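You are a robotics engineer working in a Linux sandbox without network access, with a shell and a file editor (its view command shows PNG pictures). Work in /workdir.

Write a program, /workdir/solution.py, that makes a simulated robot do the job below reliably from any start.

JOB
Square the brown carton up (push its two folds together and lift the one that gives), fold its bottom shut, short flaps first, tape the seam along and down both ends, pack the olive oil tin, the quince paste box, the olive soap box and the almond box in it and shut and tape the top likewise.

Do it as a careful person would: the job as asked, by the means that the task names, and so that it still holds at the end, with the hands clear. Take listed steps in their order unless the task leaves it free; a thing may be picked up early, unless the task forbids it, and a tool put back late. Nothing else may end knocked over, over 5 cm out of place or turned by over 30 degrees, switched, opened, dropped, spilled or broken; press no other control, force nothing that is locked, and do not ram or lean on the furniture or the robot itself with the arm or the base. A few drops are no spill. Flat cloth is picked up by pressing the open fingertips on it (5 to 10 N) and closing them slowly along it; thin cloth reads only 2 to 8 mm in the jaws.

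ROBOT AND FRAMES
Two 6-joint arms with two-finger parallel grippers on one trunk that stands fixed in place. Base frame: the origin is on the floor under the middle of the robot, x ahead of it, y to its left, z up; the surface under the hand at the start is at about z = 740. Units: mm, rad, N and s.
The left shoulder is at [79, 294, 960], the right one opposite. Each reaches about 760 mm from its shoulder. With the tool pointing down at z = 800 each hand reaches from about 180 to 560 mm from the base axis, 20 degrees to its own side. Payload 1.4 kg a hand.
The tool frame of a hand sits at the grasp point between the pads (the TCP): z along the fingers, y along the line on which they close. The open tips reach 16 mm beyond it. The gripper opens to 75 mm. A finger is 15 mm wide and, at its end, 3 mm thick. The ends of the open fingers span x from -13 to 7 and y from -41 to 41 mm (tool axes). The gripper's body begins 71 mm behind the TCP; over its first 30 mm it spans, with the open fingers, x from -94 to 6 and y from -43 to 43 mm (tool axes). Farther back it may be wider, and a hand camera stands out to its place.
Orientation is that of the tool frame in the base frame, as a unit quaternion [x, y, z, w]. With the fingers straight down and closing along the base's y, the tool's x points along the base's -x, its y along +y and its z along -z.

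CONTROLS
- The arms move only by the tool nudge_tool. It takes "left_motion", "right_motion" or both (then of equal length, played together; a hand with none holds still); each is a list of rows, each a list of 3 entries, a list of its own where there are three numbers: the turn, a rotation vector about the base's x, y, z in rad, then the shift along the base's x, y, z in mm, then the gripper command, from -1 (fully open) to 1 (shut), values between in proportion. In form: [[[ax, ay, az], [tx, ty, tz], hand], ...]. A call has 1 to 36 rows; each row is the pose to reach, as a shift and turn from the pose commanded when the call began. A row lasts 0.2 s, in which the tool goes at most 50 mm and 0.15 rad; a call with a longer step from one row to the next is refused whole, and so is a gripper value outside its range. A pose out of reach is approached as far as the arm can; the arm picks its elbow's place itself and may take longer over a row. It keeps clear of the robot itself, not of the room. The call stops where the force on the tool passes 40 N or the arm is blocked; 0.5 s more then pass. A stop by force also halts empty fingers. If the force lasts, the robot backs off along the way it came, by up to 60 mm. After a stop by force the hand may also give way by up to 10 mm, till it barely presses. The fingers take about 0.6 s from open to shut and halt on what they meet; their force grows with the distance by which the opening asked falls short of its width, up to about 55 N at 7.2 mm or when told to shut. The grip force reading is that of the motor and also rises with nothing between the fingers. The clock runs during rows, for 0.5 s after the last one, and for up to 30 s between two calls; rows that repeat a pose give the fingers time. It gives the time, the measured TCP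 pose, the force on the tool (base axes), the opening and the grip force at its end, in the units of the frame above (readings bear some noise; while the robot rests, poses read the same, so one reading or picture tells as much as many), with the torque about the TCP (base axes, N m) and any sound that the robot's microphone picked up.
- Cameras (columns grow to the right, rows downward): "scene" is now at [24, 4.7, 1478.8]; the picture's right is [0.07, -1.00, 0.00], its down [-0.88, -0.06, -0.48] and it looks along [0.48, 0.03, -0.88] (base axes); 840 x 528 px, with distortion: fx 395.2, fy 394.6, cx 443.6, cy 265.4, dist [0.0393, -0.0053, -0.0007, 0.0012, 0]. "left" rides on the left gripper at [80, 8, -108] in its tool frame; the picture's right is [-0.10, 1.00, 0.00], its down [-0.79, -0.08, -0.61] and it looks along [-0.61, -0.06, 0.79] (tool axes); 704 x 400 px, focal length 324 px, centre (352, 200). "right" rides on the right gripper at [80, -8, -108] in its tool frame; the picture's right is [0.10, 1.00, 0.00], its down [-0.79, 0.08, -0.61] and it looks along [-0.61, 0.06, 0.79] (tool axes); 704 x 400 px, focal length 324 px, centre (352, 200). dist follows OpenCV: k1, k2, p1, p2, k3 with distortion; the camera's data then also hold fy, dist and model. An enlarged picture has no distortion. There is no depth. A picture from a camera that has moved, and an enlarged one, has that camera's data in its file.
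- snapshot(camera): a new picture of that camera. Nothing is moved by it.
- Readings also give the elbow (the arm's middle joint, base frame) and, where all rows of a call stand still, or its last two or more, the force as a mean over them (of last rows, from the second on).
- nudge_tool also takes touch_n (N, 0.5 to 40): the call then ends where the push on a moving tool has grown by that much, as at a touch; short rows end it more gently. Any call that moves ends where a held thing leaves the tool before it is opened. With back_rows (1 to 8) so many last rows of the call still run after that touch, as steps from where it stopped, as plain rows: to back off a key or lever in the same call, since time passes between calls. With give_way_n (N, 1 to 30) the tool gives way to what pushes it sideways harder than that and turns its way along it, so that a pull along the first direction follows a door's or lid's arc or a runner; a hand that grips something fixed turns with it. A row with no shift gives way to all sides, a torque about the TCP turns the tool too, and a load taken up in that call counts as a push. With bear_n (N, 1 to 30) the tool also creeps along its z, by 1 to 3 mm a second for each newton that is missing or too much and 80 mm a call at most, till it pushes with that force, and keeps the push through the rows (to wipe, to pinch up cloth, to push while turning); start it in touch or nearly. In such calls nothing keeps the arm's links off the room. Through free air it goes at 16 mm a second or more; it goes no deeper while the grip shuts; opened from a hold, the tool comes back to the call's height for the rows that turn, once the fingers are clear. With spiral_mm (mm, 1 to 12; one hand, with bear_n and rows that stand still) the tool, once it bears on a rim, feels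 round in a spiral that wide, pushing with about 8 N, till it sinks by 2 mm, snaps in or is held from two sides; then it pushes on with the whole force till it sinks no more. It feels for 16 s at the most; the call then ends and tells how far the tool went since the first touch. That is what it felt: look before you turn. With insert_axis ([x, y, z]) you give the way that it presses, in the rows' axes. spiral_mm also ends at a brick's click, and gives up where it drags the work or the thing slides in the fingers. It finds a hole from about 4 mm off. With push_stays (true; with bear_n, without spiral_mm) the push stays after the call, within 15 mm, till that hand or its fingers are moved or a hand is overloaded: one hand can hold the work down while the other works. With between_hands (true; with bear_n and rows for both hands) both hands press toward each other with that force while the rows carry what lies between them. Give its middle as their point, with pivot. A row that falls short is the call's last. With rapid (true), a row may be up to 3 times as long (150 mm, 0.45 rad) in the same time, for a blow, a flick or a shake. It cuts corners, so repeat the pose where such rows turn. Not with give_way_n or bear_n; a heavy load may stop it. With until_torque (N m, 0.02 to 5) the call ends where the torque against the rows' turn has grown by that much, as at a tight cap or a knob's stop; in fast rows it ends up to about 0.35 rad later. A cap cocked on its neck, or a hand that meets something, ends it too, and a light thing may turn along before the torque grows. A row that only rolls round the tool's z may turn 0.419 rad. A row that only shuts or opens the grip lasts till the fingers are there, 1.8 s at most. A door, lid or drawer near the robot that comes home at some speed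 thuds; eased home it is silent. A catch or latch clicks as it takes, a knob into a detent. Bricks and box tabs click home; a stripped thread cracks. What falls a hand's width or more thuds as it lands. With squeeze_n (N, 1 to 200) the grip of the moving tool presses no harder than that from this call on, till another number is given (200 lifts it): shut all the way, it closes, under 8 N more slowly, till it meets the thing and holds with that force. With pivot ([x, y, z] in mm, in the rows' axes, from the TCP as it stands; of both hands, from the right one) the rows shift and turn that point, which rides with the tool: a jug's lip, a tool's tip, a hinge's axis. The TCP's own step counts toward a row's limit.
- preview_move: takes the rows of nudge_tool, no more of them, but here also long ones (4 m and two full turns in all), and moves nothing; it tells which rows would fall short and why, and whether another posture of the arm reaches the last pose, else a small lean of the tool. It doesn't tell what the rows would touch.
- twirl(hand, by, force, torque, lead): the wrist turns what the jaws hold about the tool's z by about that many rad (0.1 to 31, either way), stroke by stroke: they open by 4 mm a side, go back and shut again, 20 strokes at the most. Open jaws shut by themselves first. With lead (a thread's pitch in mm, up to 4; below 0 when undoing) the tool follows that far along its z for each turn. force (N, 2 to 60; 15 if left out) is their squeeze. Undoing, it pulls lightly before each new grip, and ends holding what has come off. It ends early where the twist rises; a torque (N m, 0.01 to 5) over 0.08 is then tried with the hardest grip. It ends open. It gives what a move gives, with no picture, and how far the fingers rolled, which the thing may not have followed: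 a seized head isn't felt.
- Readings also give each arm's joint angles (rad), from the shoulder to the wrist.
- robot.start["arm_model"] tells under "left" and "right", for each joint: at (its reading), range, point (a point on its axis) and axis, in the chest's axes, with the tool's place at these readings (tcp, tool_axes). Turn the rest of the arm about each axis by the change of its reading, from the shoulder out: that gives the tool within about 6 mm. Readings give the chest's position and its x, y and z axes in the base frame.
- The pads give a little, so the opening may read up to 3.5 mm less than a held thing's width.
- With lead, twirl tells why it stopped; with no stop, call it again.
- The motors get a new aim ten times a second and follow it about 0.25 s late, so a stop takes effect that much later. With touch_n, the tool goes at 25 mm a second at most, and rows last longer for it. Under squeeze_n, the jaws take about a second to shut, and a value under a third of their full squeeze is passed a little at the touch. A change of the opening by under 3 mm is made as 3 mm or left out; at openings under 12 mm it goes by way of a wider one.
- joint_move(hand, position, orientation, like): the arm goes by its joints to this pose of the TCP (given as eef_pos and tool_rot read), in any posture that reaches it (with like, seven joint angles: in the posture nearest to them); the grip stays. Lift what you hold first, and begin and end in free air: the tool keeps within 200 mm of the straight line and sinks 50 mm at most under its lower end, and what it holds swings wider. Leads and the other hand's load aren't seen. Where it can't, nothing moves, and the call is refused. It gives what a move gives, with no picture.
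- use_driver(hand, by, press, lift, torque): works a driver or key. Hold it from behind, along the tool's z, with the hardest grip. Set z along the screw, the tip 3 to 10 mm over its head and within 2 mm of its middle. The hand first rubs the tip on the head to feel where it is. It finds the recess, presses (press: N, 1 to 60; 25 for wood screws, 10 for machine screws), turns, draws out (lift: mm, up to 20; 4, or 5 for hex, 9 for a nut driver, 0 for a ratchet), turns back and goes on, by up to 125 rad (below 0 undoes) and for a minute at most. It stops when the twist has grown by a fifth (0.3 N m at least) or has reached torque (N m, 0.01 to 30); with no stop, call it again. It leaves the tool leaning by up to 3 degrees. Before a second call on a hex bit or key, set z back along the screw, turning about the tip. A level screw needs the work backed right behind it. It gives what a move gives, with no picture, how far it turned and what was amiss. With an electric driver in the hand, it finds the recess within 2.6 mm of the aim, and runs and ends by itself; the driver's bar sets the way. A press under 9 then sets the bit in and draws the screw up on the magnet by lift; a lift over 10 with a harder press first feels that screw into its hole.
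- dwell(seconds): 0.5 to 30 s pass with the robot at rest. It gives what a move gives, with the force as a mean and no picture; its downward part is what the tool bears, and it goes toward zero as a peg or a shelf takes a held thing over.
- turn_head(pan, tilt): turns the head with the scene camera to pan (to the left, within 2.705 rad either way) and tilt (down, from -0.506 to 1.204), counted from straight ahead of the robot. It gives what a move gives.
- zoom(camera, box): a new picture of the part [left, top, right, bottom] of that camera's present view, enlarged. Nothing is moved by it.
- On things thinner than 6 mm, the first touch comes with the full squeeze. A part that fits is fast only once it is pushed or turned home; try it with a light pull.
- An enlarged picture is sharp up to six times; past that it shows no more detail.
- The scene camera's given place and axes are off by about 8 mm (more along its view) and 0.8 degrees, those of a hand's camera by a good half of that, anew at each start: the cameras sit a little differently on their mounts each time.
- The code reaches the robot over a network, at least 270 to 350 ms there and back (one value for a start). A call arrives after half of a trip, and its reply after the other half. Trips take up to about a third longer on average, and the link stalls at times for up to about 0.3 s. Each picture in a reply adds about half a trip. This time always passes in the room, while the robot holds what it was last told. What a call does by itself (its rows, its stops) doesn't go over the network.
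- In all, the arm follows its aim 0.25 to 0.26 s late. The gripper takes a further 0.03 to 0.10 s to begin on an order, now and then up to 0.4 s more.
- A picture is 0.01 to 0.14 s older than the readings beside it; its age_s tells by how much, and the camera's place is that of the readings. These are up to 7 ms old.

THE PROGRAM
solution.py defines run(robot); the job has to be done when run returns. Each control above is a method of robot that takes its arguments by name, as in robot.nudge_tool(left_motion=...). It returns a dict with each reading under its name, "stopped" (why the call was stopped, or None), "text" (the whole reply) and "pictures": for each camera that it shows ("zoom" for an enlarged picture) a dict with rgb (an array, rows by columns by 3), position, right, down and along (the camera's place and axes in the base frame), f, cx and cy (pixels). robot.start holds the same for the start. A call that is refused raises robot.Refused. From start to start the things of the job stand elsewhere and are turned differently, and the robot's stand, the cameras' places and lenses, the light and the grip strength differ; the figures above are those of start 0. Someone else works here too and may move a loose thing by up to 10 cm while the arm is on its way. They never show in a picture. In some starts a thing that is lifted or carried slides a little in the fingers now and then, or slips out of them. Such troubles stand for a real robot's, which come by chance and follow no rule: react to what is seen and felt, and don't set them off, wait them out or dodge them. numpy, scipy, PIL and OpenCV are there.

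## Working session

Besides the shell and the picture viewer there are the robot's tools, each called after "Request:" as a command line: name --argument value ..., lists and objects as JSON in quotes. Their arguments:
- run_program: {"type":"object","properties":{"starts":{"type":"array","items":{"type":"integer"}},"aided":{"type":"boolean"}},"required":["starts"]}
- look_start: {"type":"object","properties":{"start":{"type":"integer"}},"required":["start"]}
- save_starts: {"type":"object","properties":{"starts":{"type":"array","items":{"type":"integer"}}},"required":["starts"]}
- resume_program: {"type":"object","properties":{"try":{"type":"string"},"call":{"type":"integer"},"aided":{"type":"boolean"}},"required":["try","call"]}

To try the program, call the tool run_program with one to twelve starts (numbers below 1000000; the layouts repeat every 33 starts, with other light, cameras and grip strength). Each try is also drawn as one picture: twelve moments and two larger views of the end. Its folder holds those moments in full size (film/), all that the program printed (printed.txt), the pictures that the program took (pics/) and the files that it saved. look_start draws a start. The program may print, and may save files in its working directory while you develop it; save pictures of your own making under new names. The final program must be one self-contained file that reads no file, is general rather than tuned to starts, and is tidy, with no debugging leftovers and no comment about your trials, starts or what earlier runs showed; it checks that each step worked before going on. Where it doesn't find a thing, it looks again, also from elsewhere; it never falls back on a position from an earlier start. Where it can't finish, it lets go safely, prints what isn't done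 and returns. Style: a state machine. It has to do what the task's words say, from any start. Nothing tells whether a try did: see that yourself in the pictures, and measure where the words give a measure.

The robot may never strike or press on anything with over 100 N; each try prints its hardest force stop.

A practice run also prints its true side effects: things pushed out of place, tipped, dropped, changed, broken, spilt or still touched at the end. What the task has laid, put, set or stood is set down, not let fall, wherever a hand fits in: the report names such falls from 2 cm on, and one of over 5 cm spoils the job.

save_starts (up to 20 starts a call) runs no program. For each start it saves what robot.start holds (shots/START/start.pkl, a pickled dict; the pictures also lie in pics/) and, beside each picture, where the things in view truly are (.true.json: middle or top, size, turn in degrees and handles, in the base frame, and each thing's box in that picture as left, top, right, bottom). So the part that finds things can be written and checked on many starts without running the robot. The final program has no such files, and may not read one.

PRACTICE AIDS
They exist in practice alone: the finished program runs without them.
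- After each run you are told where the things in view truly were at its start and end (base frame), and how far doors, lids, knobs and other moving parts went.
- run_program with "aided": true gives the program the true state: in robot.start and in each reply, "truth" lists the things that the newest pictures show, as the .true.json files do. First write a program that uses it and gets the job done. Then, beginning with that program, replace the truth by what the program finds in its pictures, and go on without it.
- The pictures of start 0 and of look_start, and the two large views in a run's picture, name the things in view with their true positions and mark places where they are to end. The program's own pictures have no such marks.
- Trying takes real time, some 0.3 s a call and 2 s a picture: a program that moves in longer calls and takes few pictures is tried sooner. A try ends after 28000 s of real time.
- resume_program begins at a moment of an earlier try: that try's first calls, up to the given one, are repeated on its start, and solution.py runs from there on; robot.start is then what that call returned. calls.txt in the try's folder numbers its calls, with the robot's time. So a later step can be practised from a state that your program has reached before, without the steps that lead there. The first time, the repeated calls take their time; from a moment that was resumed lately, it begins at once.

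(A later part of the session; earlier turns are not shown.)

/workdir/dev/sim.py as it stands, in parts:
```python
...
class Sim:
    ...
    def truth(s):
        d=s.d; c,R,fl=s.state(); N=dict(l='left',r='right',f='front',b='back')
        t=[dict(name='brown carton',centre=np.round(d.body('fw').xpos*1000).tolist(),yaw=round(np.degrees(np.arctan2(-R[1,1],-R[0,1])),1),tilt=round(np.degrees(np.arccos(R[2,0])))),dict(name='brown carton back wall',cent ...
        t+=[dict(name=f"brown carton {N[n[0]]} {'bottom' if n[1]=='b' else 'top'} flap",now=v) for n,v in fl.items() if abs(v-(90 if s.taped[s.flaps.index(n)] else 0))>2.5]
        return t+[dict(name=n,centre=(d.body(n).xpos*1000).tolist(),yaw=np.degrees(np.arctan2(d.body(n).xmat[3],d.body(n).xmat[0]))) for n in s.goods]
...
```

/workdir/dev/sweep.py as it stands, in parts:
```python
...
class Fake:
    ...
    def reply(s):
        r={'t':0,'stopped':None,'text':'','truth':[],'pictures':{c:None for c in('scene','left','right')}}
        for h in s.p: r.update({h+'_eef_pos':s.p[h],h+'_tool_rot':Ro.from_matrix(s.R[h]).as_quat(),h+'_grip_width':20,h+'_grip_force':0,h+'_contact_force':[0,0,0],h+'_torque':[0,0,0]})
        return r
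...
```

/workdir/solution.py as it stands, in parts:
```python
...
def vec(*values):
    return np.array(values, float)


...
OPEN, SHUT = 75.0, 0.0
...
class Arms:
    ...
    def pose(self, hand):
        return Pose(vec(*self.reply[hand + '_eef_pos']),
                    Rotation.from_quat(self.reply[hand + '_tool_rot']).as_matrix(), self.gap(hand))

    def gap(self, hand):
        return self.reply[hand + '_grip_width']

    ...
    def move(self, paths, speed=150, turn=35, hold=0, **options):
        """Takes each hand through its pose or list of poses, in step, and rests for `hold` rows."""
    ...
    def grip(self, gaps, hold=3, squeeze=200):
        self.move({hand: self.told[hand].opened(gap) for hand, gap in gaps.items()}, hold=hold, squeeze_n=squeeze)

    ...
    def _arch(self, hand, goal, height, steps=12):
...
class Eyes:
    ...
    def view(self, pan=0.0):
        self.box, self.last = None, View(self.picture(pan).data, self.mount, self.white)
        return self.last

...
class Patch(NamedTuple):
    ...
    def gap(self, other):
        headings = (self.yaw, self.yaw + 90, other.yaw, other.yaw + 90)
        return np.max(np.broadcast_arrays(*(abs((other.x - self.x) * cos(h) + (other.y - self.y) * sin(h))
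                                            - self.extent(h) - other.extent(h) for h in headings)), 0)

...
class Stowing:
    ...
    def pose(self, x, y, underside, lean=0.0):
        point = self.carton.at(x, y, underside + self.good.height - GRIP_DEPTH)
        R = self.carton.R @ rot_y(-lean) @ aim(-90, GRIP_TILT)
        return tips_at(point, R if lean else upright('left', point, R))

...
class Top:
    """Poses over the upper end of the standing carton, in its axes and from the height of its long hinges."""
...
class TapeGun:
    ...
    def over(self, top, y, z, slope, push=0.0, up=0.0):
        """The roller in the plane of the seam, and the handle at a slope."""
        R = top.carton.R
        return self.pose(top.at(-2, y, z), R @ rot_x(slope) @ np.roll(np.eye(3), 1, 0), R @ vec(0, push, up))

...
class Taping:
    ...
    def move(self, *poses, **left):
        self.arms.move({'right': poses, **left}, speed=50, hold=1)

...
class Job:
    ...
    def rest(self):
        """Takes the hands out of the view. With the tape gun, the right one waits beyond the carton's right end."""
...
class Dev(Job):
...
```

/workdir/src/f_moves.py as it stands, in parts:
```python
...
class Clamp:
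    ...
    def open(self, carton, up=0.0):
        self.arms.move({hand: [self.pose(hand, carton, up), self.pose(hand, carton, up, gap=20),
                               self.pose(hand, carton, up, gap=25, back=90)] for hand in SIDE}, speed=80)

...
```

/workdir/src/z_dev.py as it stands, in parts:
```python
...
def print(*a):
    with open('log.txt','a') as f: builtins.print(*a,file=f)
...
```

```bash
cd /workdir; ./lg 130 200 '!!|BAD|moved|low|>>|no roller' | cut -c1-260
```

```text
== 130_start48
[154] tape | roller off [-8.4 -3.5 2.4] slope 85 tilt 87 | [424 -78 58] g0.90 [50.5] bbf=48 fbf=49 lbf=94 rbf=93 rtf=-0 | >> 196 heard: snap
[201] tape | roller off [-0.8 6.2 -3.6] slope 84 tilt 87 | [457 -99 64] g0.95 [94] bbf=90 fbf=90 lbf=94 rbf=93  | >> 237 heard: snap
[283] tape | roller off [-9.6 -4 -0.4] slope 86 tilt 87 | [425 -68 62] g0.94 [94] bbf=90 fbf=90 lbf=94 rbf=93  | >> 323 heard: snap
[369] tape | roller off [-10.1 -4.3 -0.7] slope 85 tilt 87 | [419 -79 62] g0.95 [94] bbf=90 fbf=90 lbf=94 rbf=93  | >> 410 heard: snap
== 130_start49
[159] tape | >> 160 heard: thud stopped in row 4 (right hand): the held thing left the tool; the commanded pose is now the measured one |!! tape: stopped in row 4 (right hand): the held thing left the
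[165] lay_gun | low grade tape gun 0.02 [771.1 -685.5 198 ] | low grade tape gun 0.0 [687.4 486.9 39 ] | low grade tape gun 0.0 [595.4 522.5 24 ] | low grade tape gun 0.0 [713.5 524.9 13.5] |!! lay_gun: the tape gun is not to be seen
[174] lay_gun | low grade tape gun 0.01 [771.1 -685.5 198 ] | low grade tape gun 0.0 [689.6 476.4 45 ] | low grade tape gun 0.0 [692.7 463.1 51 ] | low grade tape gun 0.0 [738.8 436.4 61.5] |!! lay_gun: the tape gun is not to be seen
[185] lay_gun | low grade tape gun 0.04 [771.7 -686.7 198 ] | low grade tape gun 0.0 [679.5 488.6 38 ] | low grade tape gun 0.02 [745.9 -884.5 124.5] | low grade tape gun 0.0 [741.7 436.7 54 ] |!! lay_gun: the tape gun is not to be seen
[196] lay_gun | low grade tape gun 0.02 [770.9 -687.1 197.5] | low grade tape gun 0.0 [683.7 487.5 38.5] | low grade tape gun 0.02 [720.8 -885.4 114.5] | low grade tape gun 0.0 [741 435.3 52.5] |!! lay_gun: the tape gun is not to be seen
[207] lay_gun | low grade tape gun 0.01 [770.5 -685.5 198 ] | low grade tape gun 0.0 [691.8 492.9 36 ] | low grade tape gun 0.05 [719.1 -883.4 114 ] | low grade tape gun 0.0 [743.5 437.9 54 ] |!! lay_gun: the tape gun is not to be seen
[218] lay_gun | low grade tape gun 0.01 [770.5 -686.1 198 ] | low grade tape gun 0.0 [694.2 488.6 38 ] | low grade tape gun 0.02 [721 -884.1 114 ] | low grade tape gun 0.0 [747.3 440.7 54 ] |!! lay_gun: the tape gun is not to be seen |!! ValueError: troubles
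== 130_start50
[165] tape | roller off [13.6 1.8 5.6] slope 87 tilt 90 | [430 -67 54] g0.84 [48.2] bbf=48 fbf=32 lbf=94 rbf=91 rtf=0 | >> 188 heard: snap | >> 190 stopped in row 12 (left hand): the arm was blocked; the commanded pose is now the measured one |!! tape: stopped
[198] tape | roller off [0.5 17.7 -12.2] slope 86 tilt 89 | [586 33 -7] err [-7.6 13.3 18.8] g0.62 [94] t90 bbf=48 bw=93 fbf=8 lbf=94 rbf=91 rtf=0 rw=87 BAD
[231] tape | roller off [11.4 2.6 4.7] slope 87 tilt 88 | [432 -61 56] g0.76 [94] bbf=48 fbf=8 lbf=94 rbf=91 rtf=0  |!! tape: the tape did not take on the right end
[252] tape | roller off [1.9 4.7 3.8] slope 87 tilt 88 | [427 -66 58] g0.76 [88] bbf=53 fbf=8 lbf=94 rbf=91 rtf=0  |!! tape: the tape did not take on the right end
[271] tape | roller off [-3 3.9 2.9] slope 86 tilt 88 | [425 -69 59] g0.75 [94] bbf=53 fbf=8 lbf=94 rbf=91 rtf=0  |!! tape: the tape did not take on the right end
[289] tape | roller off [-0.8 1.6 3.2] slope 86 tilt 88 | [422 -72 60] g0.74 [94] bbf=53 fbf=8 lbf=94 rbf=91 rtf=0  |!! tape: the tape did not take on the right end |Stopped in the state "tape" Not done: taping the bottom, taping the top, packing the olive oil
== 130_start51
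[127] tape | roller off [-14.1 2.9 -2.6] slope 89 tilt 85 | [421 -72 54] g0.88 [49.8] bbf=46 btf=1 fbf=50 lbf=95 rbf=92 rtf=-0 | >> 166 heard: snap
[220] pack | [436 12 -6] g0.90 ltf=1 | olive oil tin [335 429 86] err [-3.3 -7.6 1 ] g0.71 tilt0 BAD
[336] fold_long | [475 -76 2] g0.83 rtf=42 | >> 347 stopped in row 6 (left hand): the held thing left the tool; the commanded pose is now the measured one |!! fold_long: stopped in row 6 (left hand): the held thing left
[385] tape | roller off [-14.5 2.9 -4.8] slope 90 tilt 84 | [452 -56 53] g0.92 [47.1] bbf=90 btf=49 ftf=46 ltf=94 rbf=90 rtf=89  | >> 399 heard: snap, rip | >> 415 heard: rip, snap, rip | >> 417 heard: snap
== 130_start52
[100] stand | [500 -41 7] g0.98 [84] t0 | >> 105 left hand OOR(row 3: the arm would meet the robot's body; short by 16.0 mm | >> 113 left hand OOR(row 1: the arm can't take that pose from this posture; short by 0.0 mm
[166] tape | roller off [-5.9 -7.9 -1.3] slope 85 tilt 88 | [429 -70 53] g0.89 [50.5] bbf=46 fbf=49 lbf=96 rbf=92 rtf=-0 | >> 205 heard: snap
[275] stow | >> 280 the left forearm leant on something, up to 5 N | >> 281 the left forearm leant on something, up to 5 N
[336] stow | >> 343 heard: thud, thud
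[359] fold_long | [477 -79 6] g0.86  | >> 367 stopped in row 5 (left hand): the held thing left the tool; the commanded pose is now the measured one |!! fold_long: stopped in row 5 (left hand): the held thing left
[372] fold_long | [482 -88 3] g0.85  | >> 379 stopped in row 5 (left hand): the held thing left the tool; the commanded pose is now the measured one |!! fold_long: stopped in row 5 (left hand): the held thing left
[384] fold_long | [486 -97 -1] g0.85  | >> 391 stopped in row 9 (left hand): the held thing left the tool; the commanded pose is now the measured one |!! fold_long: stopped in row 9 (left hand): the held thing left
[396] fold_long | [484 -108 -2] g0.85 rtf=61  | >> 403 stopped in row 8 (left hand): the held thing left the tool; the commanded pose is now the measured one |!! fold_long: stopped in row 8 (left hand): the held thing left
[408] fold_long | [478 -121 -4] g0.84 rtf=61  | >> 415 stopped in row 6 (left hand): the held thing left the tool; the commanded pose is now the measured one |!! fold_long: stopped in row 6 (left hand): the held thing left
[420] fold_long | [479 -131 -7] g0.84 rtf=61  | >> 427 stopped in row 5 (left hand): the held thing left the tool; the commanded pose is now the measured one |!! fold_long: stopped in row 5 (left hand): the held thing left |!! ValueError: troubles
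== 130_start53
[136] tape | roller off [4 -8.5 4.2] slope 83 tilt 92 | [431 -65 55] g0.84 [94] bbf=47 fbf=20 ftf=-0 lbf=94 rbf=92 rtf=0 |!! tape: the tape did not take on the right end
[156] tape | roller off [5.1 1.7 -0.8] slope 83 tilt 93 | [424 -71 58] g0.81 [88] bbf=53 fbf=16 ftf=1 lbf=94 rbf=92 rtf=0 |!! tape: the tape did not take on the right end
[174] tape | roller off [-2.3 -2.6 -2.2] slope 83 tilt 92 | [420 -75 59] g0.81 [87.6] bbf=53 fbf=15 lbf=94 rbf=92 rtf=0  |!! tape: the tape did not take on the right end
[192] tape | roller off [1 -3.1 -0.6] slope 83 tilt 92 | [417 -79 60] g0.81 [88] bbf=53 fbf=15 lbf=94 rbf=92 rtf=0  |!! tape: the tape did not take on the right end
[209] tape | roller off [3.5 -1.1 0.6] slope 83 tilt 93 | [414 -81 61] g0.81 [94] bbf=53 fbf=15 lbf=94 rbf=92 rtf=0  |!! tape: the tape did not take on the right end
[228] tape | roller off [1.4 -0.2 -1.2] slope 83 tilt 93 | [412 -84 61] g0.81 [94] bbf=53 fbf=16 lbf=94 rbf=92 rtf=0  |!! tape: the tape did not take on the right end |!! ValueError: troubles
== 130_start54
[45] clear | shift olive oil tin carry [394 -1 188] [351 275 90] |!! clear: the olive oil tin is not between the fingers
[68] clear | shift olive oil tin carry [396 -4 8] [335 307 0] |!! clear: the olive oil tin is not between the fingers
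[79] clear | shift olive oil tin carry [396 -5 9] [345 315 0] |!! clear: the olive oil tin is not between the fingers
[101] clear | shift olive oil tin carry [395 -8 8] [328 311 0] |!! clear: the olive oil tin is not between the fingers
[112] clear | shift olive oil tin carry [395 -8 8] [350 312 0] |!! clear: the olive oil tin is not between the fingers
[122] clear | shift olive oil tin carry [396 -11 8] [332 311 0] |!! clear: the olive oil tin is not between the fingers
[132] clear | shift olive oil tin carry [396 -12 8] [356 313 0] |!! clear: the olive oil tin is not between the fingers |!! ValueError: troubles
== 130_start55
[86] stand | [496 -55 5] g0.97 [84] t0 rbf=-0 | >> 91 left hand OOR(row 3: the arm would meet the robot's body; short by 17.0 mm
[149] tape | roller off [7.6 2.7 10 ] slope 88 tilt 89 | [429 -70 54] g0.89 [50.5] bbf=47 btf=1 fbf=50 lbf=95 rbf=92 rtf=-0 | >> 181 heard: snap
[366] tape | >> 367 heard: thud stopped in row 36 (right hand): the held thing left the tool; the commanded pose is now the measured one |!! tape: stopped in row 36 (right hand): the held thing left th
[372] lay_gun | low grade tape gun 0.08 [773.5 -83.2 274.5] | low grade tape gun 0.0 [600.8 -162.2 16.5] | low grade tape gun 0.15 [768.1 -79.6 276 ] | low grade tape gun 0.19 [775.1 -82.7 274 ] |!! lay_gun: the tape gun is not to be seen
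[381] lay_gun | low grade tape gun 0.08 [773.5 -82.6 274.5] | low grade tape gun 0.0 [601 -161.7 16 ] | low grade tape gun 0.16 [773.2 -80.2 274 ] | low grade tape gun 0.2 [775.1 -82.7 274 ] |!! lay_gun: the tape gun is not to be seen
[392] lay_gun | low grade tape gun 0.06 [771.6 -82.3 275.5] | low grade tape gun 0.13 [768.7 -80.8 276 ] | low grade tape gun 0.15 [774.5 -81.4 274 ] | low grade tape gun 0.0 [600.4 -168.6 20 ] |!! lay_gun: the tape gun is not to be seen
[403] lay_gun | low grade tape gun 0.09 [773.2 -82.7 275 ] | low grade tape gun 0.14 [768.7 -82.1 276 ] | low grade tape gun 0.15 [771.3 -83 275 ] | low grade tape gun 0.2 [768.4 -80.4 275.5] |!! lay_gun: the tape gun is not to be seen
[414] lay_gun | low grade tape gun 0.08 [773.5 -82.6 274.5] | low grade tape gun 0.14 [772.2 -81.6 274.5] | low grade tape gun 0.15 [771.9 -80.5 275 ] | low grade tape gun 0.2 [774.5 -83.9 274 ] |!! lay_gun: the tape gun is not to be seen
[425] lay_gun | low grade tape gun 0.08 [773.2 -82.7 275 ] | low grade tape gun 0.15 [768.1 -80.6 276 ] | low grade tape gun 0.15 [775.1 -83.9 274 ] | low grade tape gun 0.0 [599.6 -165.9 19 ] |!! lay_gun: the tape gun is not to be seen |!! ValueError: trouble
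== 130_start56
[52] clear | olive soap box [352 331 -90] err [490.4 61.1 87.8] g0.00 tilt0 BAD | shift almond box drag [695 103 18] [546 298 35]
[64] clear | olive soap box [352 331 -90] err [490.4 61.1 87.8] g0.00 tilt0 BAD
[144] take_gun | [423 -74 56] g0.89  | low grade tape gun 0.34 [686.2 -737.6 171 ]
[154] tape | roller off [-5 7 3.7] slope 89 tilt 88 | [423 -74 56] g0.90 [49.8] bbf=46 fbf=49 lbf=94 rbf=92 rtf=0 | >> 189 heard: snap
[194] tape | roller off [-1.5 9.1 -1.4] slope 88 tilt 88 | [454 -97 63] g0.95 [94] bbf=90 fbf=90 lbf=94 rbf=92 rtf=0  | >> 209 heard: snap, rip |!! tape: the tape tore at the right edge | >> 216 heard: snap
[217] tape | roller off [0.1 1.2 2.8] slope 88 tilt 89 | [415 -69 65] g0.95 [84.6] bbf=90 fbf=90 lbf=94 rbf=93 rtf=0  | >> 232 heard: snap, rip, rip |!! tape: the tape tore at the right edge | >> 239 heard: snap
[243] lay_gun | low grade tape gun 0.3 [702.6 -685.6 188 ]
[253] take_gun | [360 -41 65] g0.95  | >> 258 left hand OOR(row 2: the arm would meet the robot's body; short by 5.0 mm
[264] take_gun | [423 -71 55] g0.94  | low grade tape gun 0.3 [702 -686 188]
[276] tape | roller off [-5.7 6 3.1] slope 89 tilt 89 | [423 -71 55] g0.95 [84.6] bbf=90 fbf=90 lbf=94 rbf=92  | >> 310 heard: snap
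[315] lay_gun | low grade tape gun 0.31 [700.7 -690.6 185.5]
[325] turn_over | not side [448 -92 60] g0.95 [407.0, -157.0, 866.0] [445 -91 60] |!! turn_over: the carton is not between the hands
[376] pack | [422 17 2] g0.91 ltf=0 | olive soap box [352 331 -90] err [490.4 61.1 87.8] g0.00 tilt0 BAD
[393] pack | [419 2 4] g0.91 ltf=0 | olive soap box [352 331 -90] err [490.4 61.1 87.8] g0.00 tilt0 BAD
[420] pack | [418 34 -2] g0.90 ltf=0  | olive soap box [352 331 -90] err [491 61.1 88.5] g0.00 tilt0 BAD | shift olive soap box drag [843 392 178] [532 200 160] | olive soap box [352 331 -90] err [481.2 60.5 84.8] g0.63 tilt0 BAD
[443] pack | [430 34 0] g0.90 ltf=0 | olive soap box [352 331 -90] err [482 60.2 85.5] g0.00 tilt0 BAD | shift olive soap box drag [834 391 -4] [551 195 -23] | olive soap box [352 331 -90] err [480 60.9 86.2] g0.62 tilt0 BAD | >> 452 stopped in row 5 (left han
[457] pack | [430 34 0] g0.90 ltf=0 | olive soap box [352 331 -90] err [495 60.9 87.8] g0.00 tilt0 BAD | shift olive soap box drag [847 392 178] [543 194 159] | olive soap box [352 331 -90] err [480.6 60.5 84 ] g0.62 tilt0 BAD | >> 465 stopped in row 5 (left h
[470] pack | [430 34 0] g0.90 ltf=0 | olive soap box [352 331 -90] err [490.6 61.1 87.8] g0.00 tilt0 BAD | shift almond box carry [541 300 27] [386 249 90]
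[483] pack |!! ValueError: loop
== 130_start57
[109] start_short | [468 -72 9] err [6 -5.7 -4.5] g0.86 t90 rbf=-0 rw=85 BAD
[158] tape | roller off [-10.6 4.6 1.7] slope 89 tilt 87 | [428 -71 53] g0.90 [49.8] bbf=48 fbf=49 lbf=94 rbf=92 rtf=0  | >> 191 heard: snap
[366] tape | roller off [31.6 5.6 3.2] slope 89 tilt 91 | [450 -82 49] g0.93 [49.4] bbf=90 btf=48 ftf=47 ltf=94 rbf=90 rtf=89  | >> 380 heard: rip, snap, rip | >> 395 heard: snap, rip | >> 397 heard: snap
== 130_start58
[0] survey | flat [516 -333 16] g0.91 | olive oil tin [456 -47 11] err [424.4 117 70 ] g0.00 tilt0 BAD
[14] clear | olive oil tin [456 -47 11] err [441 175.9 67 ] g0.00 tilt0 BAD | shift quince paste box carry [480 90 152] [394 319 90]
[26] clear | olive oil tin [456 -47 11] err [426 120.5 67 ] g0.00 tilt0 BAD | shift olive soap box drag [626 33 10] [449 221 24]
[36] clear | olive oil tin [456 -47 11] err [472.1 311.8 79 ] g0.53 tilt0 BAD | shift olive soap box carry [456 217 21] [559 302 90]
[50] clear | olive oil tin [456 -47 11] err [430 161.6 68.5] g0.00 tilt0 BAD | shift almond box drag [609 209 48] [682 257 53]
[60] clear | olive oil tin [456 -47 11] err [473 310.9 77.5] g0.52 tilt0 BAD | shift olive oil tin drag [929 264 88] [458 4 54] | olive oil tin [456 -47 11] err [465.4 340.9 79.8] g0.53 tilt0 BAD | >> 69 stopped in row 6 (left hand): the arm was blocked  |!! c
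[74] clear | olive oil tin [456 -47 11] err [438.6 166 68.5] g0.00 tilt0 BAD | shift almond box drag [656 254 62] [676 254 62]
[83] clear | olive oil tin [456 -47 11] err [425.5 131.6 72.2] g0.00 tilt0 BAD | shift olive oil tin drag [882 85 83] [517 159 81] | olive oil tin [456 -47 11] err [474 297.4 76 ] g0.50 tilt0 BAD
[95] clear | olive oil tin [456 -47 11] err [426 118.5 76 ] g0.00 tilt0 BAD | shift almond box drag [581 257 28] [673 243 28]
[106] clear | olive oil tin [456 -47 11] err [426 118.5 76 ] g0.00 tilt0 BAD | shift olive oil tin drag [882 72 87] [528 148 85] | olive oil tin [456 -47 11] err [461.1 307.1 79 ] g0.51 tilt0 BAD | >> 114 stopped in row 6 (left hand): the arm was blocked  |!! 
[119] clear | olive oil tin [456 -47 11] err [465.4 341 81.2] g0.53 tilt0 BAD | shift almond box drag [657 245 30] [690 241 30]
[129] clear | olive oil tin [456 -47 11] err [430.6 170 72.2] g0.00 tilt0 BAD | shift olive soap box carry [546 323 72] [483 289 90]
[142] clear | low grade olive oil tin 0.49 [929.8 251.8 87.8] | olive oil tin [456 -47 11] err [430 155 70] g0.54 tilt0 BAD | shift olive oil tin drag [886 108 81] [460 135 72] | low grade olive oil tin 0.49 [930 252.2 87 ] | olive oil tin [456 -47 11] err [43
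[158] clear | low grade olive oil tin 0.48 [929.6 252 87 ] | olive oil tin [456 -47 11] err [426 121.5 76 ] g0.56 tilt0 BAD | shift olive oil tin drag [882 74 87] [381 142 76] | low grade olive oil tin 0.5 [929 252.1 89.2] | olive oil tin [456 -47 11] err [426
[173] clear |!! ValueError: loop
== 130_start59
[122] tape | roller off [-0.8 6.4 1.8] slope 88 tilt 91 | [423 -73 58] g0.90 [50.9] bbf=48 fbf=49 lbf=93 rbf=92 rtf=-0 | >> 156 heard: snap
[319] fold_long | [462 -73 3] g0.83 t89 | >> 327 stopped in row 17 (left hand): the force on the tool passed its limit at 40 N  |!! fold_long: stopped in row 17 (left hand): the force on the t
[332] fold_long | [462 -66 10] g0.82 t89 | >> 339 stopped in row 15 (left hand): the force on the tool passed its limit at 45 N  |!! fold_long: stopped in row 15 (left hand): the force on the t
[344 7] fold_long | [461 -62 15] g0.80 t89 | >> 351 stopped in row 15 (left hand): the force on the tool passed its limit at 46 N  |!! fold_long: stopped in row 15 (left hand): the force on the t
[356] fold_long | [454 -59 20] g0.79 t89 | >> 363 stopped in row 16 (left hand): the force on the tool passed its limit at 42 N  |!! fold_long: stopped in row 16 (left hand): the force on the t
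[368] fold_long | [447 -61 25] g0.78 t89 | >> 375 stopped in row 15 (left hand): the force on the tool passed its limit at 41 N  |!! fold_long: stopped in row 15 (left hand): the force on the t
[380] fold_long | [442 -64 29] g0.77  | >> 387 stopped in row 16 (left hand): the force on the tool passed its limit at 41 N  |!! fold_long: stopped in row 16 (left hand): the force on the t |!! ValueError: troubles
```

```bash
cd /workdir && ./sh 130_start58 3 600 13 15 130_start56:53 130_start54:47-50 130_start49:166-168 130_start55:373-375
```

```text
(no output)
```

View /workdir/m.png

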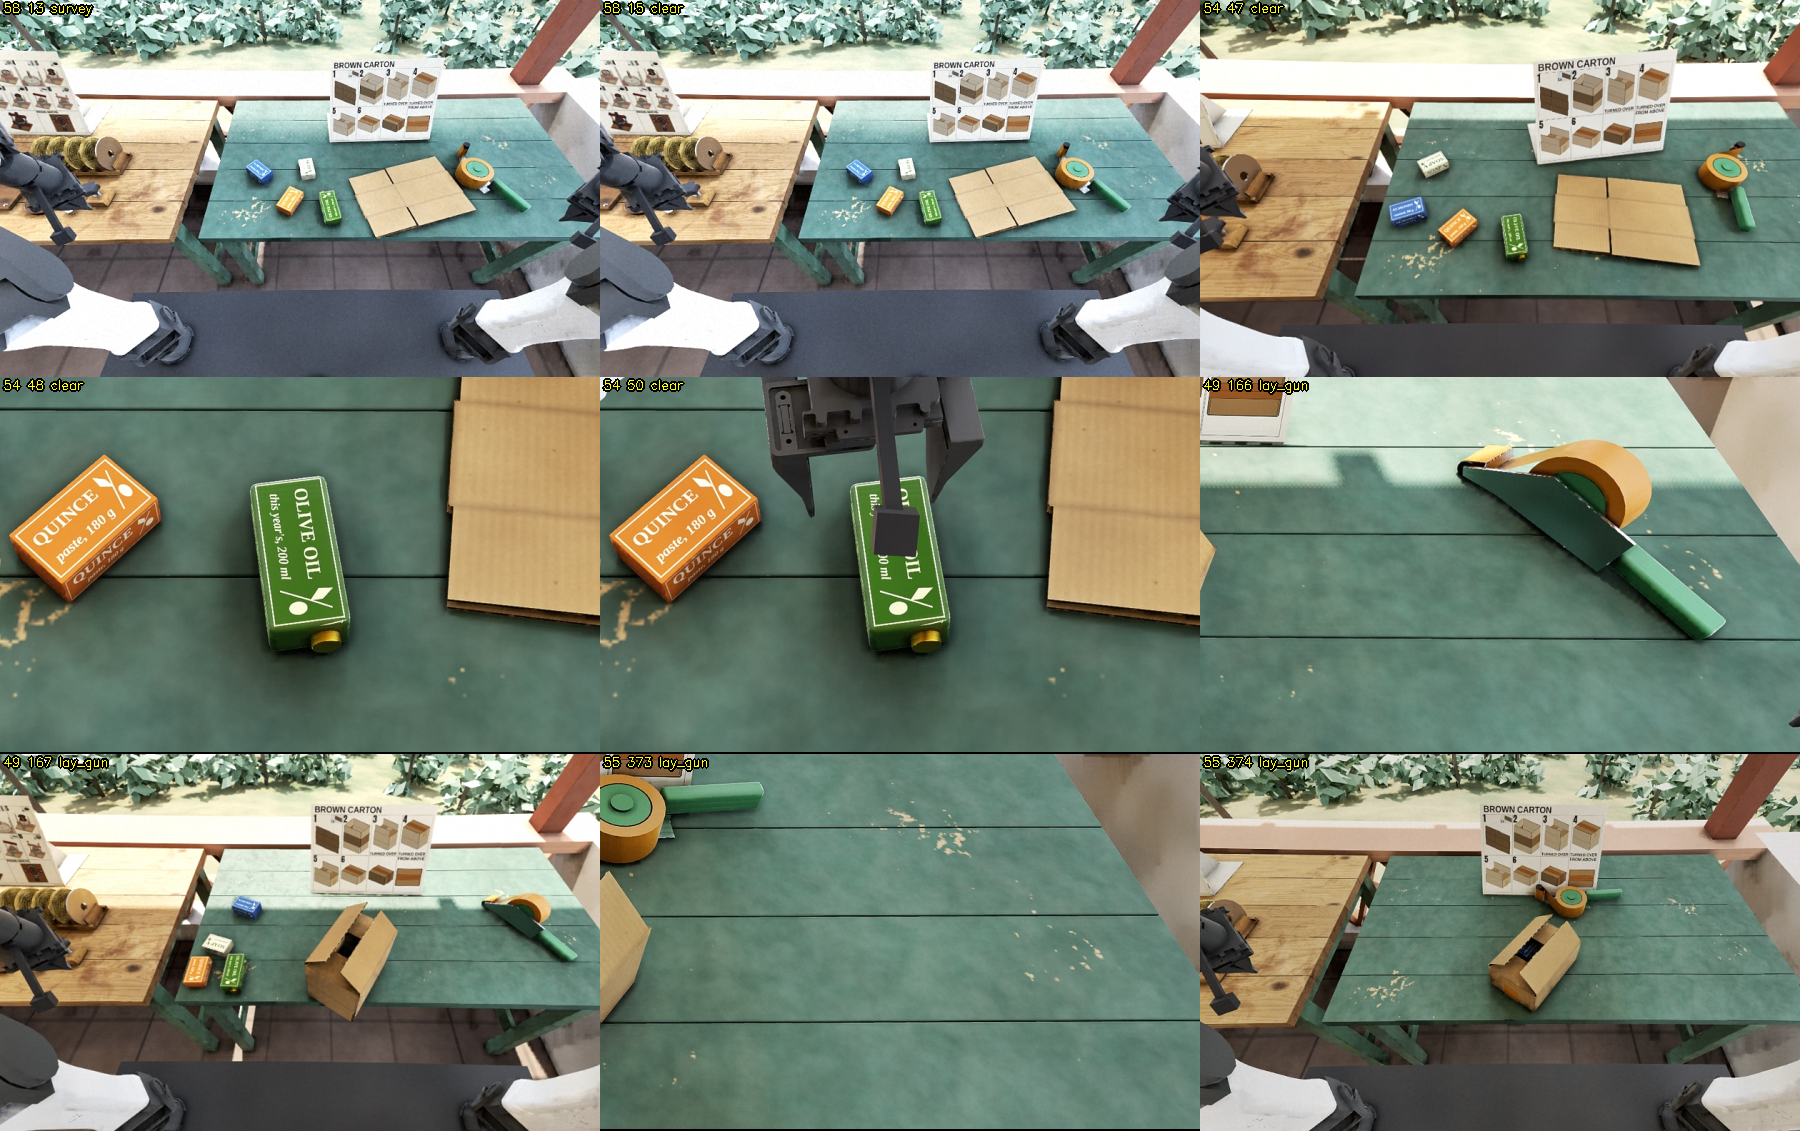

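```bash
cd /workdir && python3 - <<'E'
import glob,re
for f in sorted(glob.glob('runs/*/log.txt'),key=lambda f:int(f.split('/')[1].split('_')[0])):
    st=''
    for l in open(f):
        if l.startswith('['): st=l.strip()
        if ('left the tool' in l or 'thud' in l) and '>>' in l and 'fold_long' not in st: print(f.split('/')[1],st,re.sub(r'; the commanded.*','',l.strip())[:110])
E
ls runs/130_start49; ls runs | sed 's/.*start//' | sort -n | uniq -c | awk '{printf "%s:%s ",$2,$1}'; cat runs/130_start49/printed.txt | tail -5
```

```text
039_start24 [448.5 -44.  866. ] -0.03490658503988659 >> ['stopped in row 13 (left hand): the held thing left the tool;']
040_start24  >> ['stopped in row 2 (left hand): the held thing left the tool; ']
059_start24  >> ['heard: thud', 'stopped in row 36 (right hand): the held thing left the tool
060_start24 [ 485.7 -534.7  763. ] >> ['stopped in row 32 (right hand): the held thing left the tool
130_start49 [159 t394] tape >> 160 heard: thud stopped in row 4 (right hand): the held thing left the tool
130_start52 [336 t839] stow >> 343 heard: thud, thud
130_start55 [366 t967] tape >> 367 heard: thud stopped in row 36 (right hand): the held thing left the tool
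calls.txt
film
film.png
log.txt
pics
printed.txt
shots.jsonl
solution.py
state_0.pkl
state_110.pkl
state_117.pkl
state_123.pkl
state_137.pkl
state_14.pkl
state_150.pkl
state_159.pkl
state_165.pkl
state_174.pkl
state_185.pkl
state_196.pkl
state_207.pkl
state_218.pkl
state_23.pkl
state_36.pkl
state_47.pkl
state_60.pkl
state_62.pkl
state_72.pkl
state_82.pkl
state_84.pkl
state_98.pkl
0:1 1:5 2:2 3:5 4:1 5:1 7:2 10:1 11:1 12:1 13:1 14:14 15:4 16:4 17:2 19:1 22:1 24:85 32:1 33:1 34:2 35:5 36:1 37:1 38:2 39:1 40:1 41:1 42:1 43:2 44:2 45:1 46:1 47:1 48:1 49:1 50:1 51:1 52:1 53:1 54:1 55:1 56:1 57:1 58:1 59:1 
```

```bash
cd /workdir && ./lg 130_start49 200 | sed -n '/^\[150/,/^\[159/p' | cut -c1-200; ./lg 130_start55 200 | sed -n '/take_gun/p' | cut -c1-200; cat > dev/x_slip.py <<'E'
def rel(j,tag):
    a=j.arms; j.eyes.view(-0.3); g=a.robot.truth.get('green tape gun'); p=a.pose('right')
    if g: print(tag,'t',round(a.robot.t),'gap',a.gap('right'),a.reply['right_grip_force'],'centre',(vec(*g['centre'])-p.p)@p.R,'handle',(vec(*g['handles'][0])-p.p)@p.R,'tilt',g['tilt'],'z',p.p[2].round())
def _tape(s):
    rel(s,'start'); s.arms.grip({'right':SHUT},hold=30); rel(s,'held')
    goal=s.gun.over(Top(s.end.taping,s.end.hinge),-185,65,86)
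    for k,p in enumerate(s.arms._arch('right',goal,s.height)):
        s.arms.move({'right':p},200,29)
        if k%2: rel(s,k)
    raise ValueError
Dev.tape=_tape
E
./dv "" 130_start49 159 && cat dev/x_slip.py >> solution.py
```

```text
[150] take_gun | [426 -78 59] g0.89 fbf=50
[159] take_gun
[128] take_gun | [461 -76 9] g0.87 
[140] take_gun | [429 -70 54] g0.88 
[149] take_gun
[346] take_gun | [470 -66 4] g0.89 
[357] take_gun | [457 -56 53] g0.92 
[366] take_gun
```

Request:
resume_program --try "130_start49" --call 159 --aided true

```text
start 49: the program ran to its end; ended at 423 s after 22 calls; force stops 0; side effects: parcel gun is still touched; picture: runs/131_start49/film.png
truly, at the start (base frame, mm): brown carton middle [506.0, -241.0, 742.0], turned -57.0 degrees; olive oil tin middle [441.0, 41.0, 759.0], turned 102.0 degrees; brown carton inside top [469.0, -266.0, 818.0], turned -57.0 degrees; quince paste box middle [452.0, 245.0, 756.0], turned -177.0 degrees; olive soap box middle [577.0, 193.0, 755.0], turned 56.0 degrees; almond box middle [715.0, 23.0, 759.0], turned -134.0 degrees; brown carton left bottom flap middle [416.0, -259.0, 748.0], turned to 0.0 degrees (shut 90.0, open 0.0); brown carton front bottom flap middle [432.0, -290.0, 742.0], turned to 0.0 degrees (shut 90.0, open 0.0); brown carton left wall middle [487.0, -212.0, 748.0], turned to 2.0 degrees (shut 90.0, open 0.0); brown carton left top flap middle [558.0, -165.0, 748.0], turned to 0.0 degrees (shut 90.0, open 0.0); brown carton front top flap middle [581.0, -193.0, 742.0], turned to 0.0 degrees (shut 90.0, open 0.0); brown carton back bottom flap middle [514.0, -415.0, 751.0], turned to 0.0 degrees (shut 90.0, open 0.0); brown carton back wall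 middle [589.0, -367.0, 751.0], turned to 178.0 degrees (shut 90.0, open 0.0); brown carton back top flap middle [663.0, -318.0, 751.0], turned to 0.0 degrees (shut 90.0, open 0.0)
truly, at the end (base frame, mm): brown carton middle [386.0, -144.0, 866.0], turned -31.0 degrees; olive oil tin middle [433.0, 267.0, 759.0], turned 180.0 degrees; brown carton inside top [425.0, -78.0, 911.0], turned -31.0 degrees; quince paste box middle [441.0, 378.0, 756.0], turned -180.0 degrees; olive soap box middle [539.0, 339.0, 755.0], turned 72.0 degrees; almond box middle [704.0, 269.0, 759.0], turned -113.0 degrees; green tape gun middle [629.0, -207.0, 1117.0], turned 6.0 degrees; brown carton right bottom flap middle [492.0, -117.0, 912.0], turned to 92.3 degrees (shut 90.0, open 0.0); brown carton back bottom flap middle [456.0, -40.0, 943.0], turned to 47.8 degrees (shut 90.0, open 0.0); brown carton front bottom flap middle [401.0, -119.0, 942.0], turned to 49.5 degrees (shut 90.0, open 0.0); brown carton back wall middle [471.0, -16.0, 866.0], turned to 92.6 degrees (shut 90.0, open 0.0); brown carton left bottom flap middle [364.0, -43.0, 911.0], turned to 94.0 degrees (shut 90.0, open 0.0); brown carton right top flap middle [524.0, -138.0, 782.0], turned to 0.0 degrees (shut 90.0, open 0.0); spindle block middle [500.0, 788.0, 755.0], turned -90.0 degrees; leaflet middle [887.0, -171.0, 873.0], turned -92.0 degrees; brown carton left wall middle [333.0, -22.0, 866.0], turned to 87.4 degrees (shut 90.0, open 0.0)
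truly, parts that move: brown carton left bottom flap turns from 90 (shut) to 0 (open) degrees: 0 at the start, -1.2 to 161.7 on the way, 94 at the end; brown carton front bottom flap turns from 90 (shut) to 0 (open) degrees: 0 at the start, 0 to 90.4 on the way, 49.5 at the end; brown carton left wall turns from 90 (shut) to 0 (open) degrees: 2 at the start, 2 to 135 on the way, 87.4 at the end; brown carton left top flap turns from 90 (shut) to 0 (open) degrees: 0 at the start, 0 to 0.7 on the way, 0.7 at the end; brown carton front top flap turns from 90 (shut) to 0 (open) degrees: 0 at the start, -0.3 to 3.7 on the way, 1.4 at the end; brown carton back bottom flap turns from 90 (shut) to 0 (open) degrees: 0 at the start, 0 to 82 on the way, 47.8 at the end; brown carton back wall turns from 90 (shut) to 0 (open) degrees: 178 at the start, 45 to 178 on the way, 92.6 at the end; brown carton back top flap turns from 90 (shut) to 0 (open) degrees: 0 at the start, 0 to 4 on the way, 1.2 at the end
```

```bash
cd /workdir && ./tl 131 20; ./sh 131 3 500 160-175
```

```text
== 131_start49
[159 t0] survey
[159 t0] tape
start t 396 gap 21.8 59.9 centre [34.4 -32.1 14.9] handle [-52.7 -6.8 -12 ] tilt 4 z 861.0
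held t 403 gap 21.8 59.2 centre [33.3 -33.4 19.1] handle [-53.5 -8 -8.8] tilt 4 z 865.0
1 t 406 gap 21.8 59.6 centre [32.9 -28.8 20.6] handle [-52.9 -4.9 -12.1] tilt 19 z 919.0
3 t 410 gap 21.8 59.7 centre [32.1 -27.9 20.3] handle [-54.3 -4.4 -11.5] tilt 37 z 970.0
5 t 413 gap 21.8 59.6 centre [32.2 -26.9 20.6] handle [-54.4 -4.7 -11 ] tilt 55 z 1018.0
7 t 416 gap 21.8 59.6 centre [33.3 -28 20.8] handle [-53.4 -5.9 -11.6] tilt 72 z 1061.0
9 t 419 gap 21.8 59.7 centre [37.1 -26.5 21.4] handle [-50.2 -4.6 -10.7] tilt 85 z 1110.0
11 t 423 gap 21.8 59.2 centre [40 -24.7 19.9] handle [-47.1 -4.1 -13.4] tilt 94 z 1160.0
on.py", line 2243, in _tape
 raise ValueError
ValueError
```

```bash
cd /workdir && cat > dev/x_slip.py <<'E'
def rel(j,tag):
    a=j.arms; j.eyes.view(-0.3); g=a.robot.truth.get('green tape gun'); p=a.pose('right')
    if g: print(tag,'t',round(a.robot.t),'gap',a.gap('right'),a.reply['right_grip_force'],'centre',(vec(*g['centre'])-p.p)@p.R,'handle',(vec(*g['handles'][0])-p.p)@p.R,'tilt',g['tilt'],'z',p.p[2].round())
def _tape(s):
    rel(s,'start')
    try: s.rest()
    except Trouble as t: print(t)
    rel(s,'end'); raise ValueError
Dev.tape=_tape
E
./dv "" 130_start49 159 && cat dev/x_slip.py >> solution.py
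```

```text
(no output)
```

Request:
resume_program --try "130_start49" --call 159 --aided true

```text
start 49: the program ran to its end; ended at 406 s after 5 calls; force stops 0; side effects: parcel gun is still touched; picture: runs/132_start49/film.png
truly, at the start (base frame, mm): brown carton middle [506.0, -241.0, 742.0], turned -57.0 degrees; olive oil tin middle [441.0, 41.0, 759.0], turned 102.0 degrees; brown carton inside top [469.0, -266.0, 818.0], turned -57.0 degrees; quince paste box middle [452.0, 245.0, 756.0], turned -177.0 degrees; olive soap box middle [577.0, 193.0, 755.0], turned 56.0 degrees; almond box middle [715.0, 23.0, 759.0], turned -134.0 degrees; brown carton left bottom flap middle [416.0, -259.0, 748.0], turned to 0.0 degrees (shut 90.0, open 0.0); brown carton front bottom flap middle [432.0, -290.0, 742.0], turned to 0.0 degrees (shut 90.0, open 0.0); brown carton left wall middle [487.0, -212.0, 748.0], turned to 2.0 degrees (shut 90.0, open 0.0); brown carton left top flap middle [558.0, -165.0, 748.0], turned to 0.0 degrees (shut 90.0, open 0.0); brown carton front top flap middle [581.0, -193.0, 742.0], turned to 0.0 degrees (shut 90.0, open 0.0); brown carton back bottom flap middle [514.0, -415.0, 751.0], turned to 0.0 degrees (shut 90.0, open 0.0); brown carton back wall middle [589.0, -367.0, 751.0], turned to 178.0 degrees (shut 90.0, open 0.0); brown carton back top flap middle [663.0, -318.0, 751.0], turned to 0.0 degrees (shut 90.0, open 0.0)
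truly, at the end (base frame, mm): brown carton middle [386.0, -144.0, 866.0], turned -31.0 degrees; olive oil tin middle [433.0, 267.0, 759.0], turned 180.0 degrees; brown carton inside top [425.0, -78.0, 911.0], turned -31.0 degrees; quince paste box middle [441.0, 378.0, 756.0], turned -180.0 degrees; olive soap box middle [539.0, 339.0, 755.0], turned 72.0 degrees; almond box middle [704.0, 269.0, 759.0], turned -113.0 degrees; green tape gun middle [624.0, -213.0, 1120.0], turned -57.0 degrees; brown carton right bottom flap middle [492.0, -117.0, 912.0], turned to 92.3 degrees (shut 90.0, open 0.0); brown carton back bottom flap middle [456.0, -40.0, 943.0], turned to 47.8 degrees (shut 90.0, open 0.0); brown carton front bottom flap middle [401.0, -119.0, 942.0], turned to 49.5 degrees (shut 90.0, open 0.0); brown carton back wall middle [471.0, -16.0, 866.0], turned to 92.6 degrees (shut 90.0, open 0.0); brown carton left bottom flap middle [364.0, -43.0, 911.0], turned to 94.0 degrees (shut 90.0, open 0.0); brown carton right top flap middle [524.0, -138.0, 782.0], turned to 0.0 degrees (shut 90.0, open 0.0); spindle block middle [500.0, 788.0, 755.0], turned -90.0 degrees; leaflet middle [887.0, -171.0, 873.0], turned -92.0 degrees; brown carton left wall middle [333.0, -22.0, 866.0], turned to 87.4 degrees (shut 90.0, open 0.0)
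truly, parts that move: brown carton left bottom flap turns from 90 (shut) to 0 (open) degrees: 0 at the start, 0 to 94 on the way, 94 at the end; brown carton front bottom flap turns from 90 (shut) to 0 (open) degrees: 0 at the start, 0 to 49.5 on the way, 49.5 at the end; brown carton left wall turns from 90 (shut) to 0 (open) degrees: 2 at the start, 2 to 87.4 on the way, 87.4 at the end; brown carton left top flap turns from 90 (shut) to 0 (open) degrees: 0 at the start, 0 to 0 on the way, 0 at the end; brown carton front top flap turns from 90 (shut) to 0 (open) degrees: 0 at the start, 0 to 0 on the way, 0 at the end; brown carton back bottom flap turns from 90 (shut) to 0 (open) degrees: 0 at the start, 0 to 47.8 on the way, 47.8 at the end; brown carton back wall turns from 90 (shut) to 0 (open) degrees: 178 at the start, 92.6 to 178 on the way, 92.6 at the end; brown carton back top flap turns from 90 (shut) to 0 (open) degrees: 0 at the start, 0 to 0 on the way, 0 at the end
```

```bash
cd /workdir && ./tl 132 20
```

```text
== 132_start49
[159 t0] survey
[159 t0] tape
start t 396 gap 21.8 59.9 centre [36.4 -30.5 6.2] handle [-52.7 -5.9 -17.1] tilt 3 z 861.0
end t 405 gap 21.8 59.8 centre [41.2 -25.1 12.4] handle [-49.1 -3.6 -10.3] tilt 88 z 1162.0
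se ValueError
 ^^^^^^^^^^^^^^^^
ValueError
```

```bash
cd /workdir && sed -i "s/^    rel(s,'start')$//" dev/x_slip.py && ./dv "" 130_start49 159 && cat dev/x_slip.py >> solution.py; sed -n 150,162p runs/130_start49/calls.txt | tr '\n' ';'; sed -n 358,369p runs/130_start55/calls.txt | tr '\n' ';'
```

```text
150 372.9 s nudge_tool;151 378.7 s nudge_tool;152 379.0 s zoom;153 379.6 s zoom;154 385.8 s nudge_tool;155 386.1 s zoom;156 388.0 s nudge_tool;157 389.4 s nudge_tool;158 391.6 s nudge_tool;159 394.0 s nudge_tool;160 395.8 s nudge_tool;161 397.6 s nudge_tool;162 399.4 s nudge_tool;358 950.2 s nudge_tool;359 950.7 s zoom;360 951.5 s zoom;361 958.0 s nudge_tool;362 958.4 s zoom;363 960.3 s nudge_tool;364 962.1 s nudge_tool;365 964.5 s nudge_tool;366 967.0 s nudge_tool;367 975.2 s nudge_tool;368 977.1 s nudge_tool;369 979.0 s nudge_tool;
```

Request:
resume_program --try "130_start49" --call 159 --aided true

```text
start 49: the program ran to its end; ended at 405 s after 4 calls; force stops 0; side effects: parcel gun is still touched; picture: runs/133_start49/film.png
truly, at the start (base frame, mm): brown carton middle [506.0, -241.0, 742.0], turned -57.0 degrees; olive oil tin middle [441.0, 41.0, 759.0], turned 102.0 degrees; brown carton inside top [469.0, -266.0, 818.0], turned -57.0 degrees; quince paste box middle [452.0, 245.0, 756.0], turned -177.0 degrees; olive soap box middle [577.0, 193.0, 755.0], turned 56.0 degrees; almond box middle [715.0, 23.0, 759.0], turned -134.0 degrees; brown carton left bottom flap middle [416.0, -259.0, 748.0], turned to 0.0 degrees (shut 90.0, open 0.0); brown carton front bottom flap middle [432.0, -290.0, 742.0], turned to 0.0 degrees (shut 90.0, open 0.0); brown carton left wall middle [487.0, -212.0, 748.0], turned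 to 2.0 degrees (shut 90.0, open 0.0); brown carton left top flap middle [558.0, -165.0, 748.0], turned to 0.0 degrees (shut 90.0, open 0.0); brown carton front top flap middle [581.0, -193.0, 742.0], turned to 0.0 degrees (shut 90.0, open 0.0); brown carton back bottom flap middle [514.0, -415.0, 751.0], turned to 0.0 degrees (shut 90.0, open 0.0); brown carton back wall middle [589.0, -367.0, 751.0], turned to 178.0 degrees (shut 90.0, open 0.0); brown carton back top flap middle [663.0, -318.0, 751.0], turned to 0.0 degrees (shut 90.0, open 0.0)
truly, at the end (base frame, mm): brown carton middle [386.0, -144.0, 866.0], turned -31.0 degrees; olive oil tin middle [433.0, 267.0, 759.0], turned 180.0 degrees; brown carton inside top [425.0, -78.0, 911.0], turned -31.0 degrees; quince paste box middle [441.0, 378.0, 756.0], turned -180.0 degrees; olive soap box middle [539.0, 339.0, 755.0], turned 72.0 degrees; almond box middle [704.0, 269.0, 759.0], turned -113.0 degrees; green tape gun middle [625.0, -213.0, 1120.0], turned -55.0 degrees; brown carton right bottom flap middle [492.0, -117.0, 912.0], turned to 92.3 degrees (shut 90.0, open 0.0); brown carton back bottom flap middle [456.0, -40.0, 943.0], turned to 47.8 degrees (shut 90.0, open 0.0); brown carton front bottom flap middle [401.0, -119.0, 942.0], turned to 49.5 degrees (shut 90.0, open 0.0); brown carton back wall middle [471.0, -16.0, 866.0], turned to 92.6 degrees (shut 90.0, open 0.0); brown carton left bottom flap middle [364.0, -43.0, 911.0], turned to 94.0 degrees (shut 90.0, open 0.0); brown carton right top flap middle [524.0, -138.0, 782.0], turned to 0.0 degrees (shut 90.0, open 0.0); spindle block middle [500.0, 788.0, 755.0], turned -90.0 degrees; leaflet middle [887.0, -171.0, 873.0], turned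 -92.0 degrees; brown carton left wall middle [333.0, -22.0, 866.0], turned to 87.4 degrees (shut 90.0, open 0.0)
truly, parts that move: brown carton left bottom flap turns from 90 (shut) to 0 (open) degrees: 0 at the start, 0 to 94 on the way, 94 at the end; brown carton front bottom flap turns from 90 (shut) to 0 (open) degrees: 0 at the start, 0 to 49.5 on the way, 49.5 at the end; brown carton left wall turns from 90 (shut) to 0 (open) degrees: 2 at the start, 2 to 87.4 on the way, 87.4 at the end; brown carton left top flap turns from 90 (shut) to 0 (open) degrees: 0 at the start, 0 to 0 on the way, 0 at the end; brown carton front top flap turns from 90 (shut) to 0 (open) degrees: 0 at the start, 0 to 0 on the way, 0 at the end; brown carton back bottom flap turns from 90 (shut) to 0 (open) degrees: 0 at the start, 0 to 47.8 on the way, 47.8 at the end; brown carton back wall turns from 90 (shut) to 0 (open) degrees: 178 at the start, 92.6 to 178 on the way, 92.6 at the end; brown carton back top flap turns from 90 (shut) to 0 (open) degrees: 0 at the start, 0 to 0 on the way, 0 at the end
```

```bash
cd /workdir && ./tl 133 20
```

```text
== 133_start49
[159 t0] survey
[159 t0] tape
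end t 404 gap 21.8 59.8 centre [41.1 -25.8 12 ] handle [-48.3 -3.8 -10.3] tilt 88 z 1162.0
se ValueError
 ^^^^^^^^^^^^^^^^
ValueError
```

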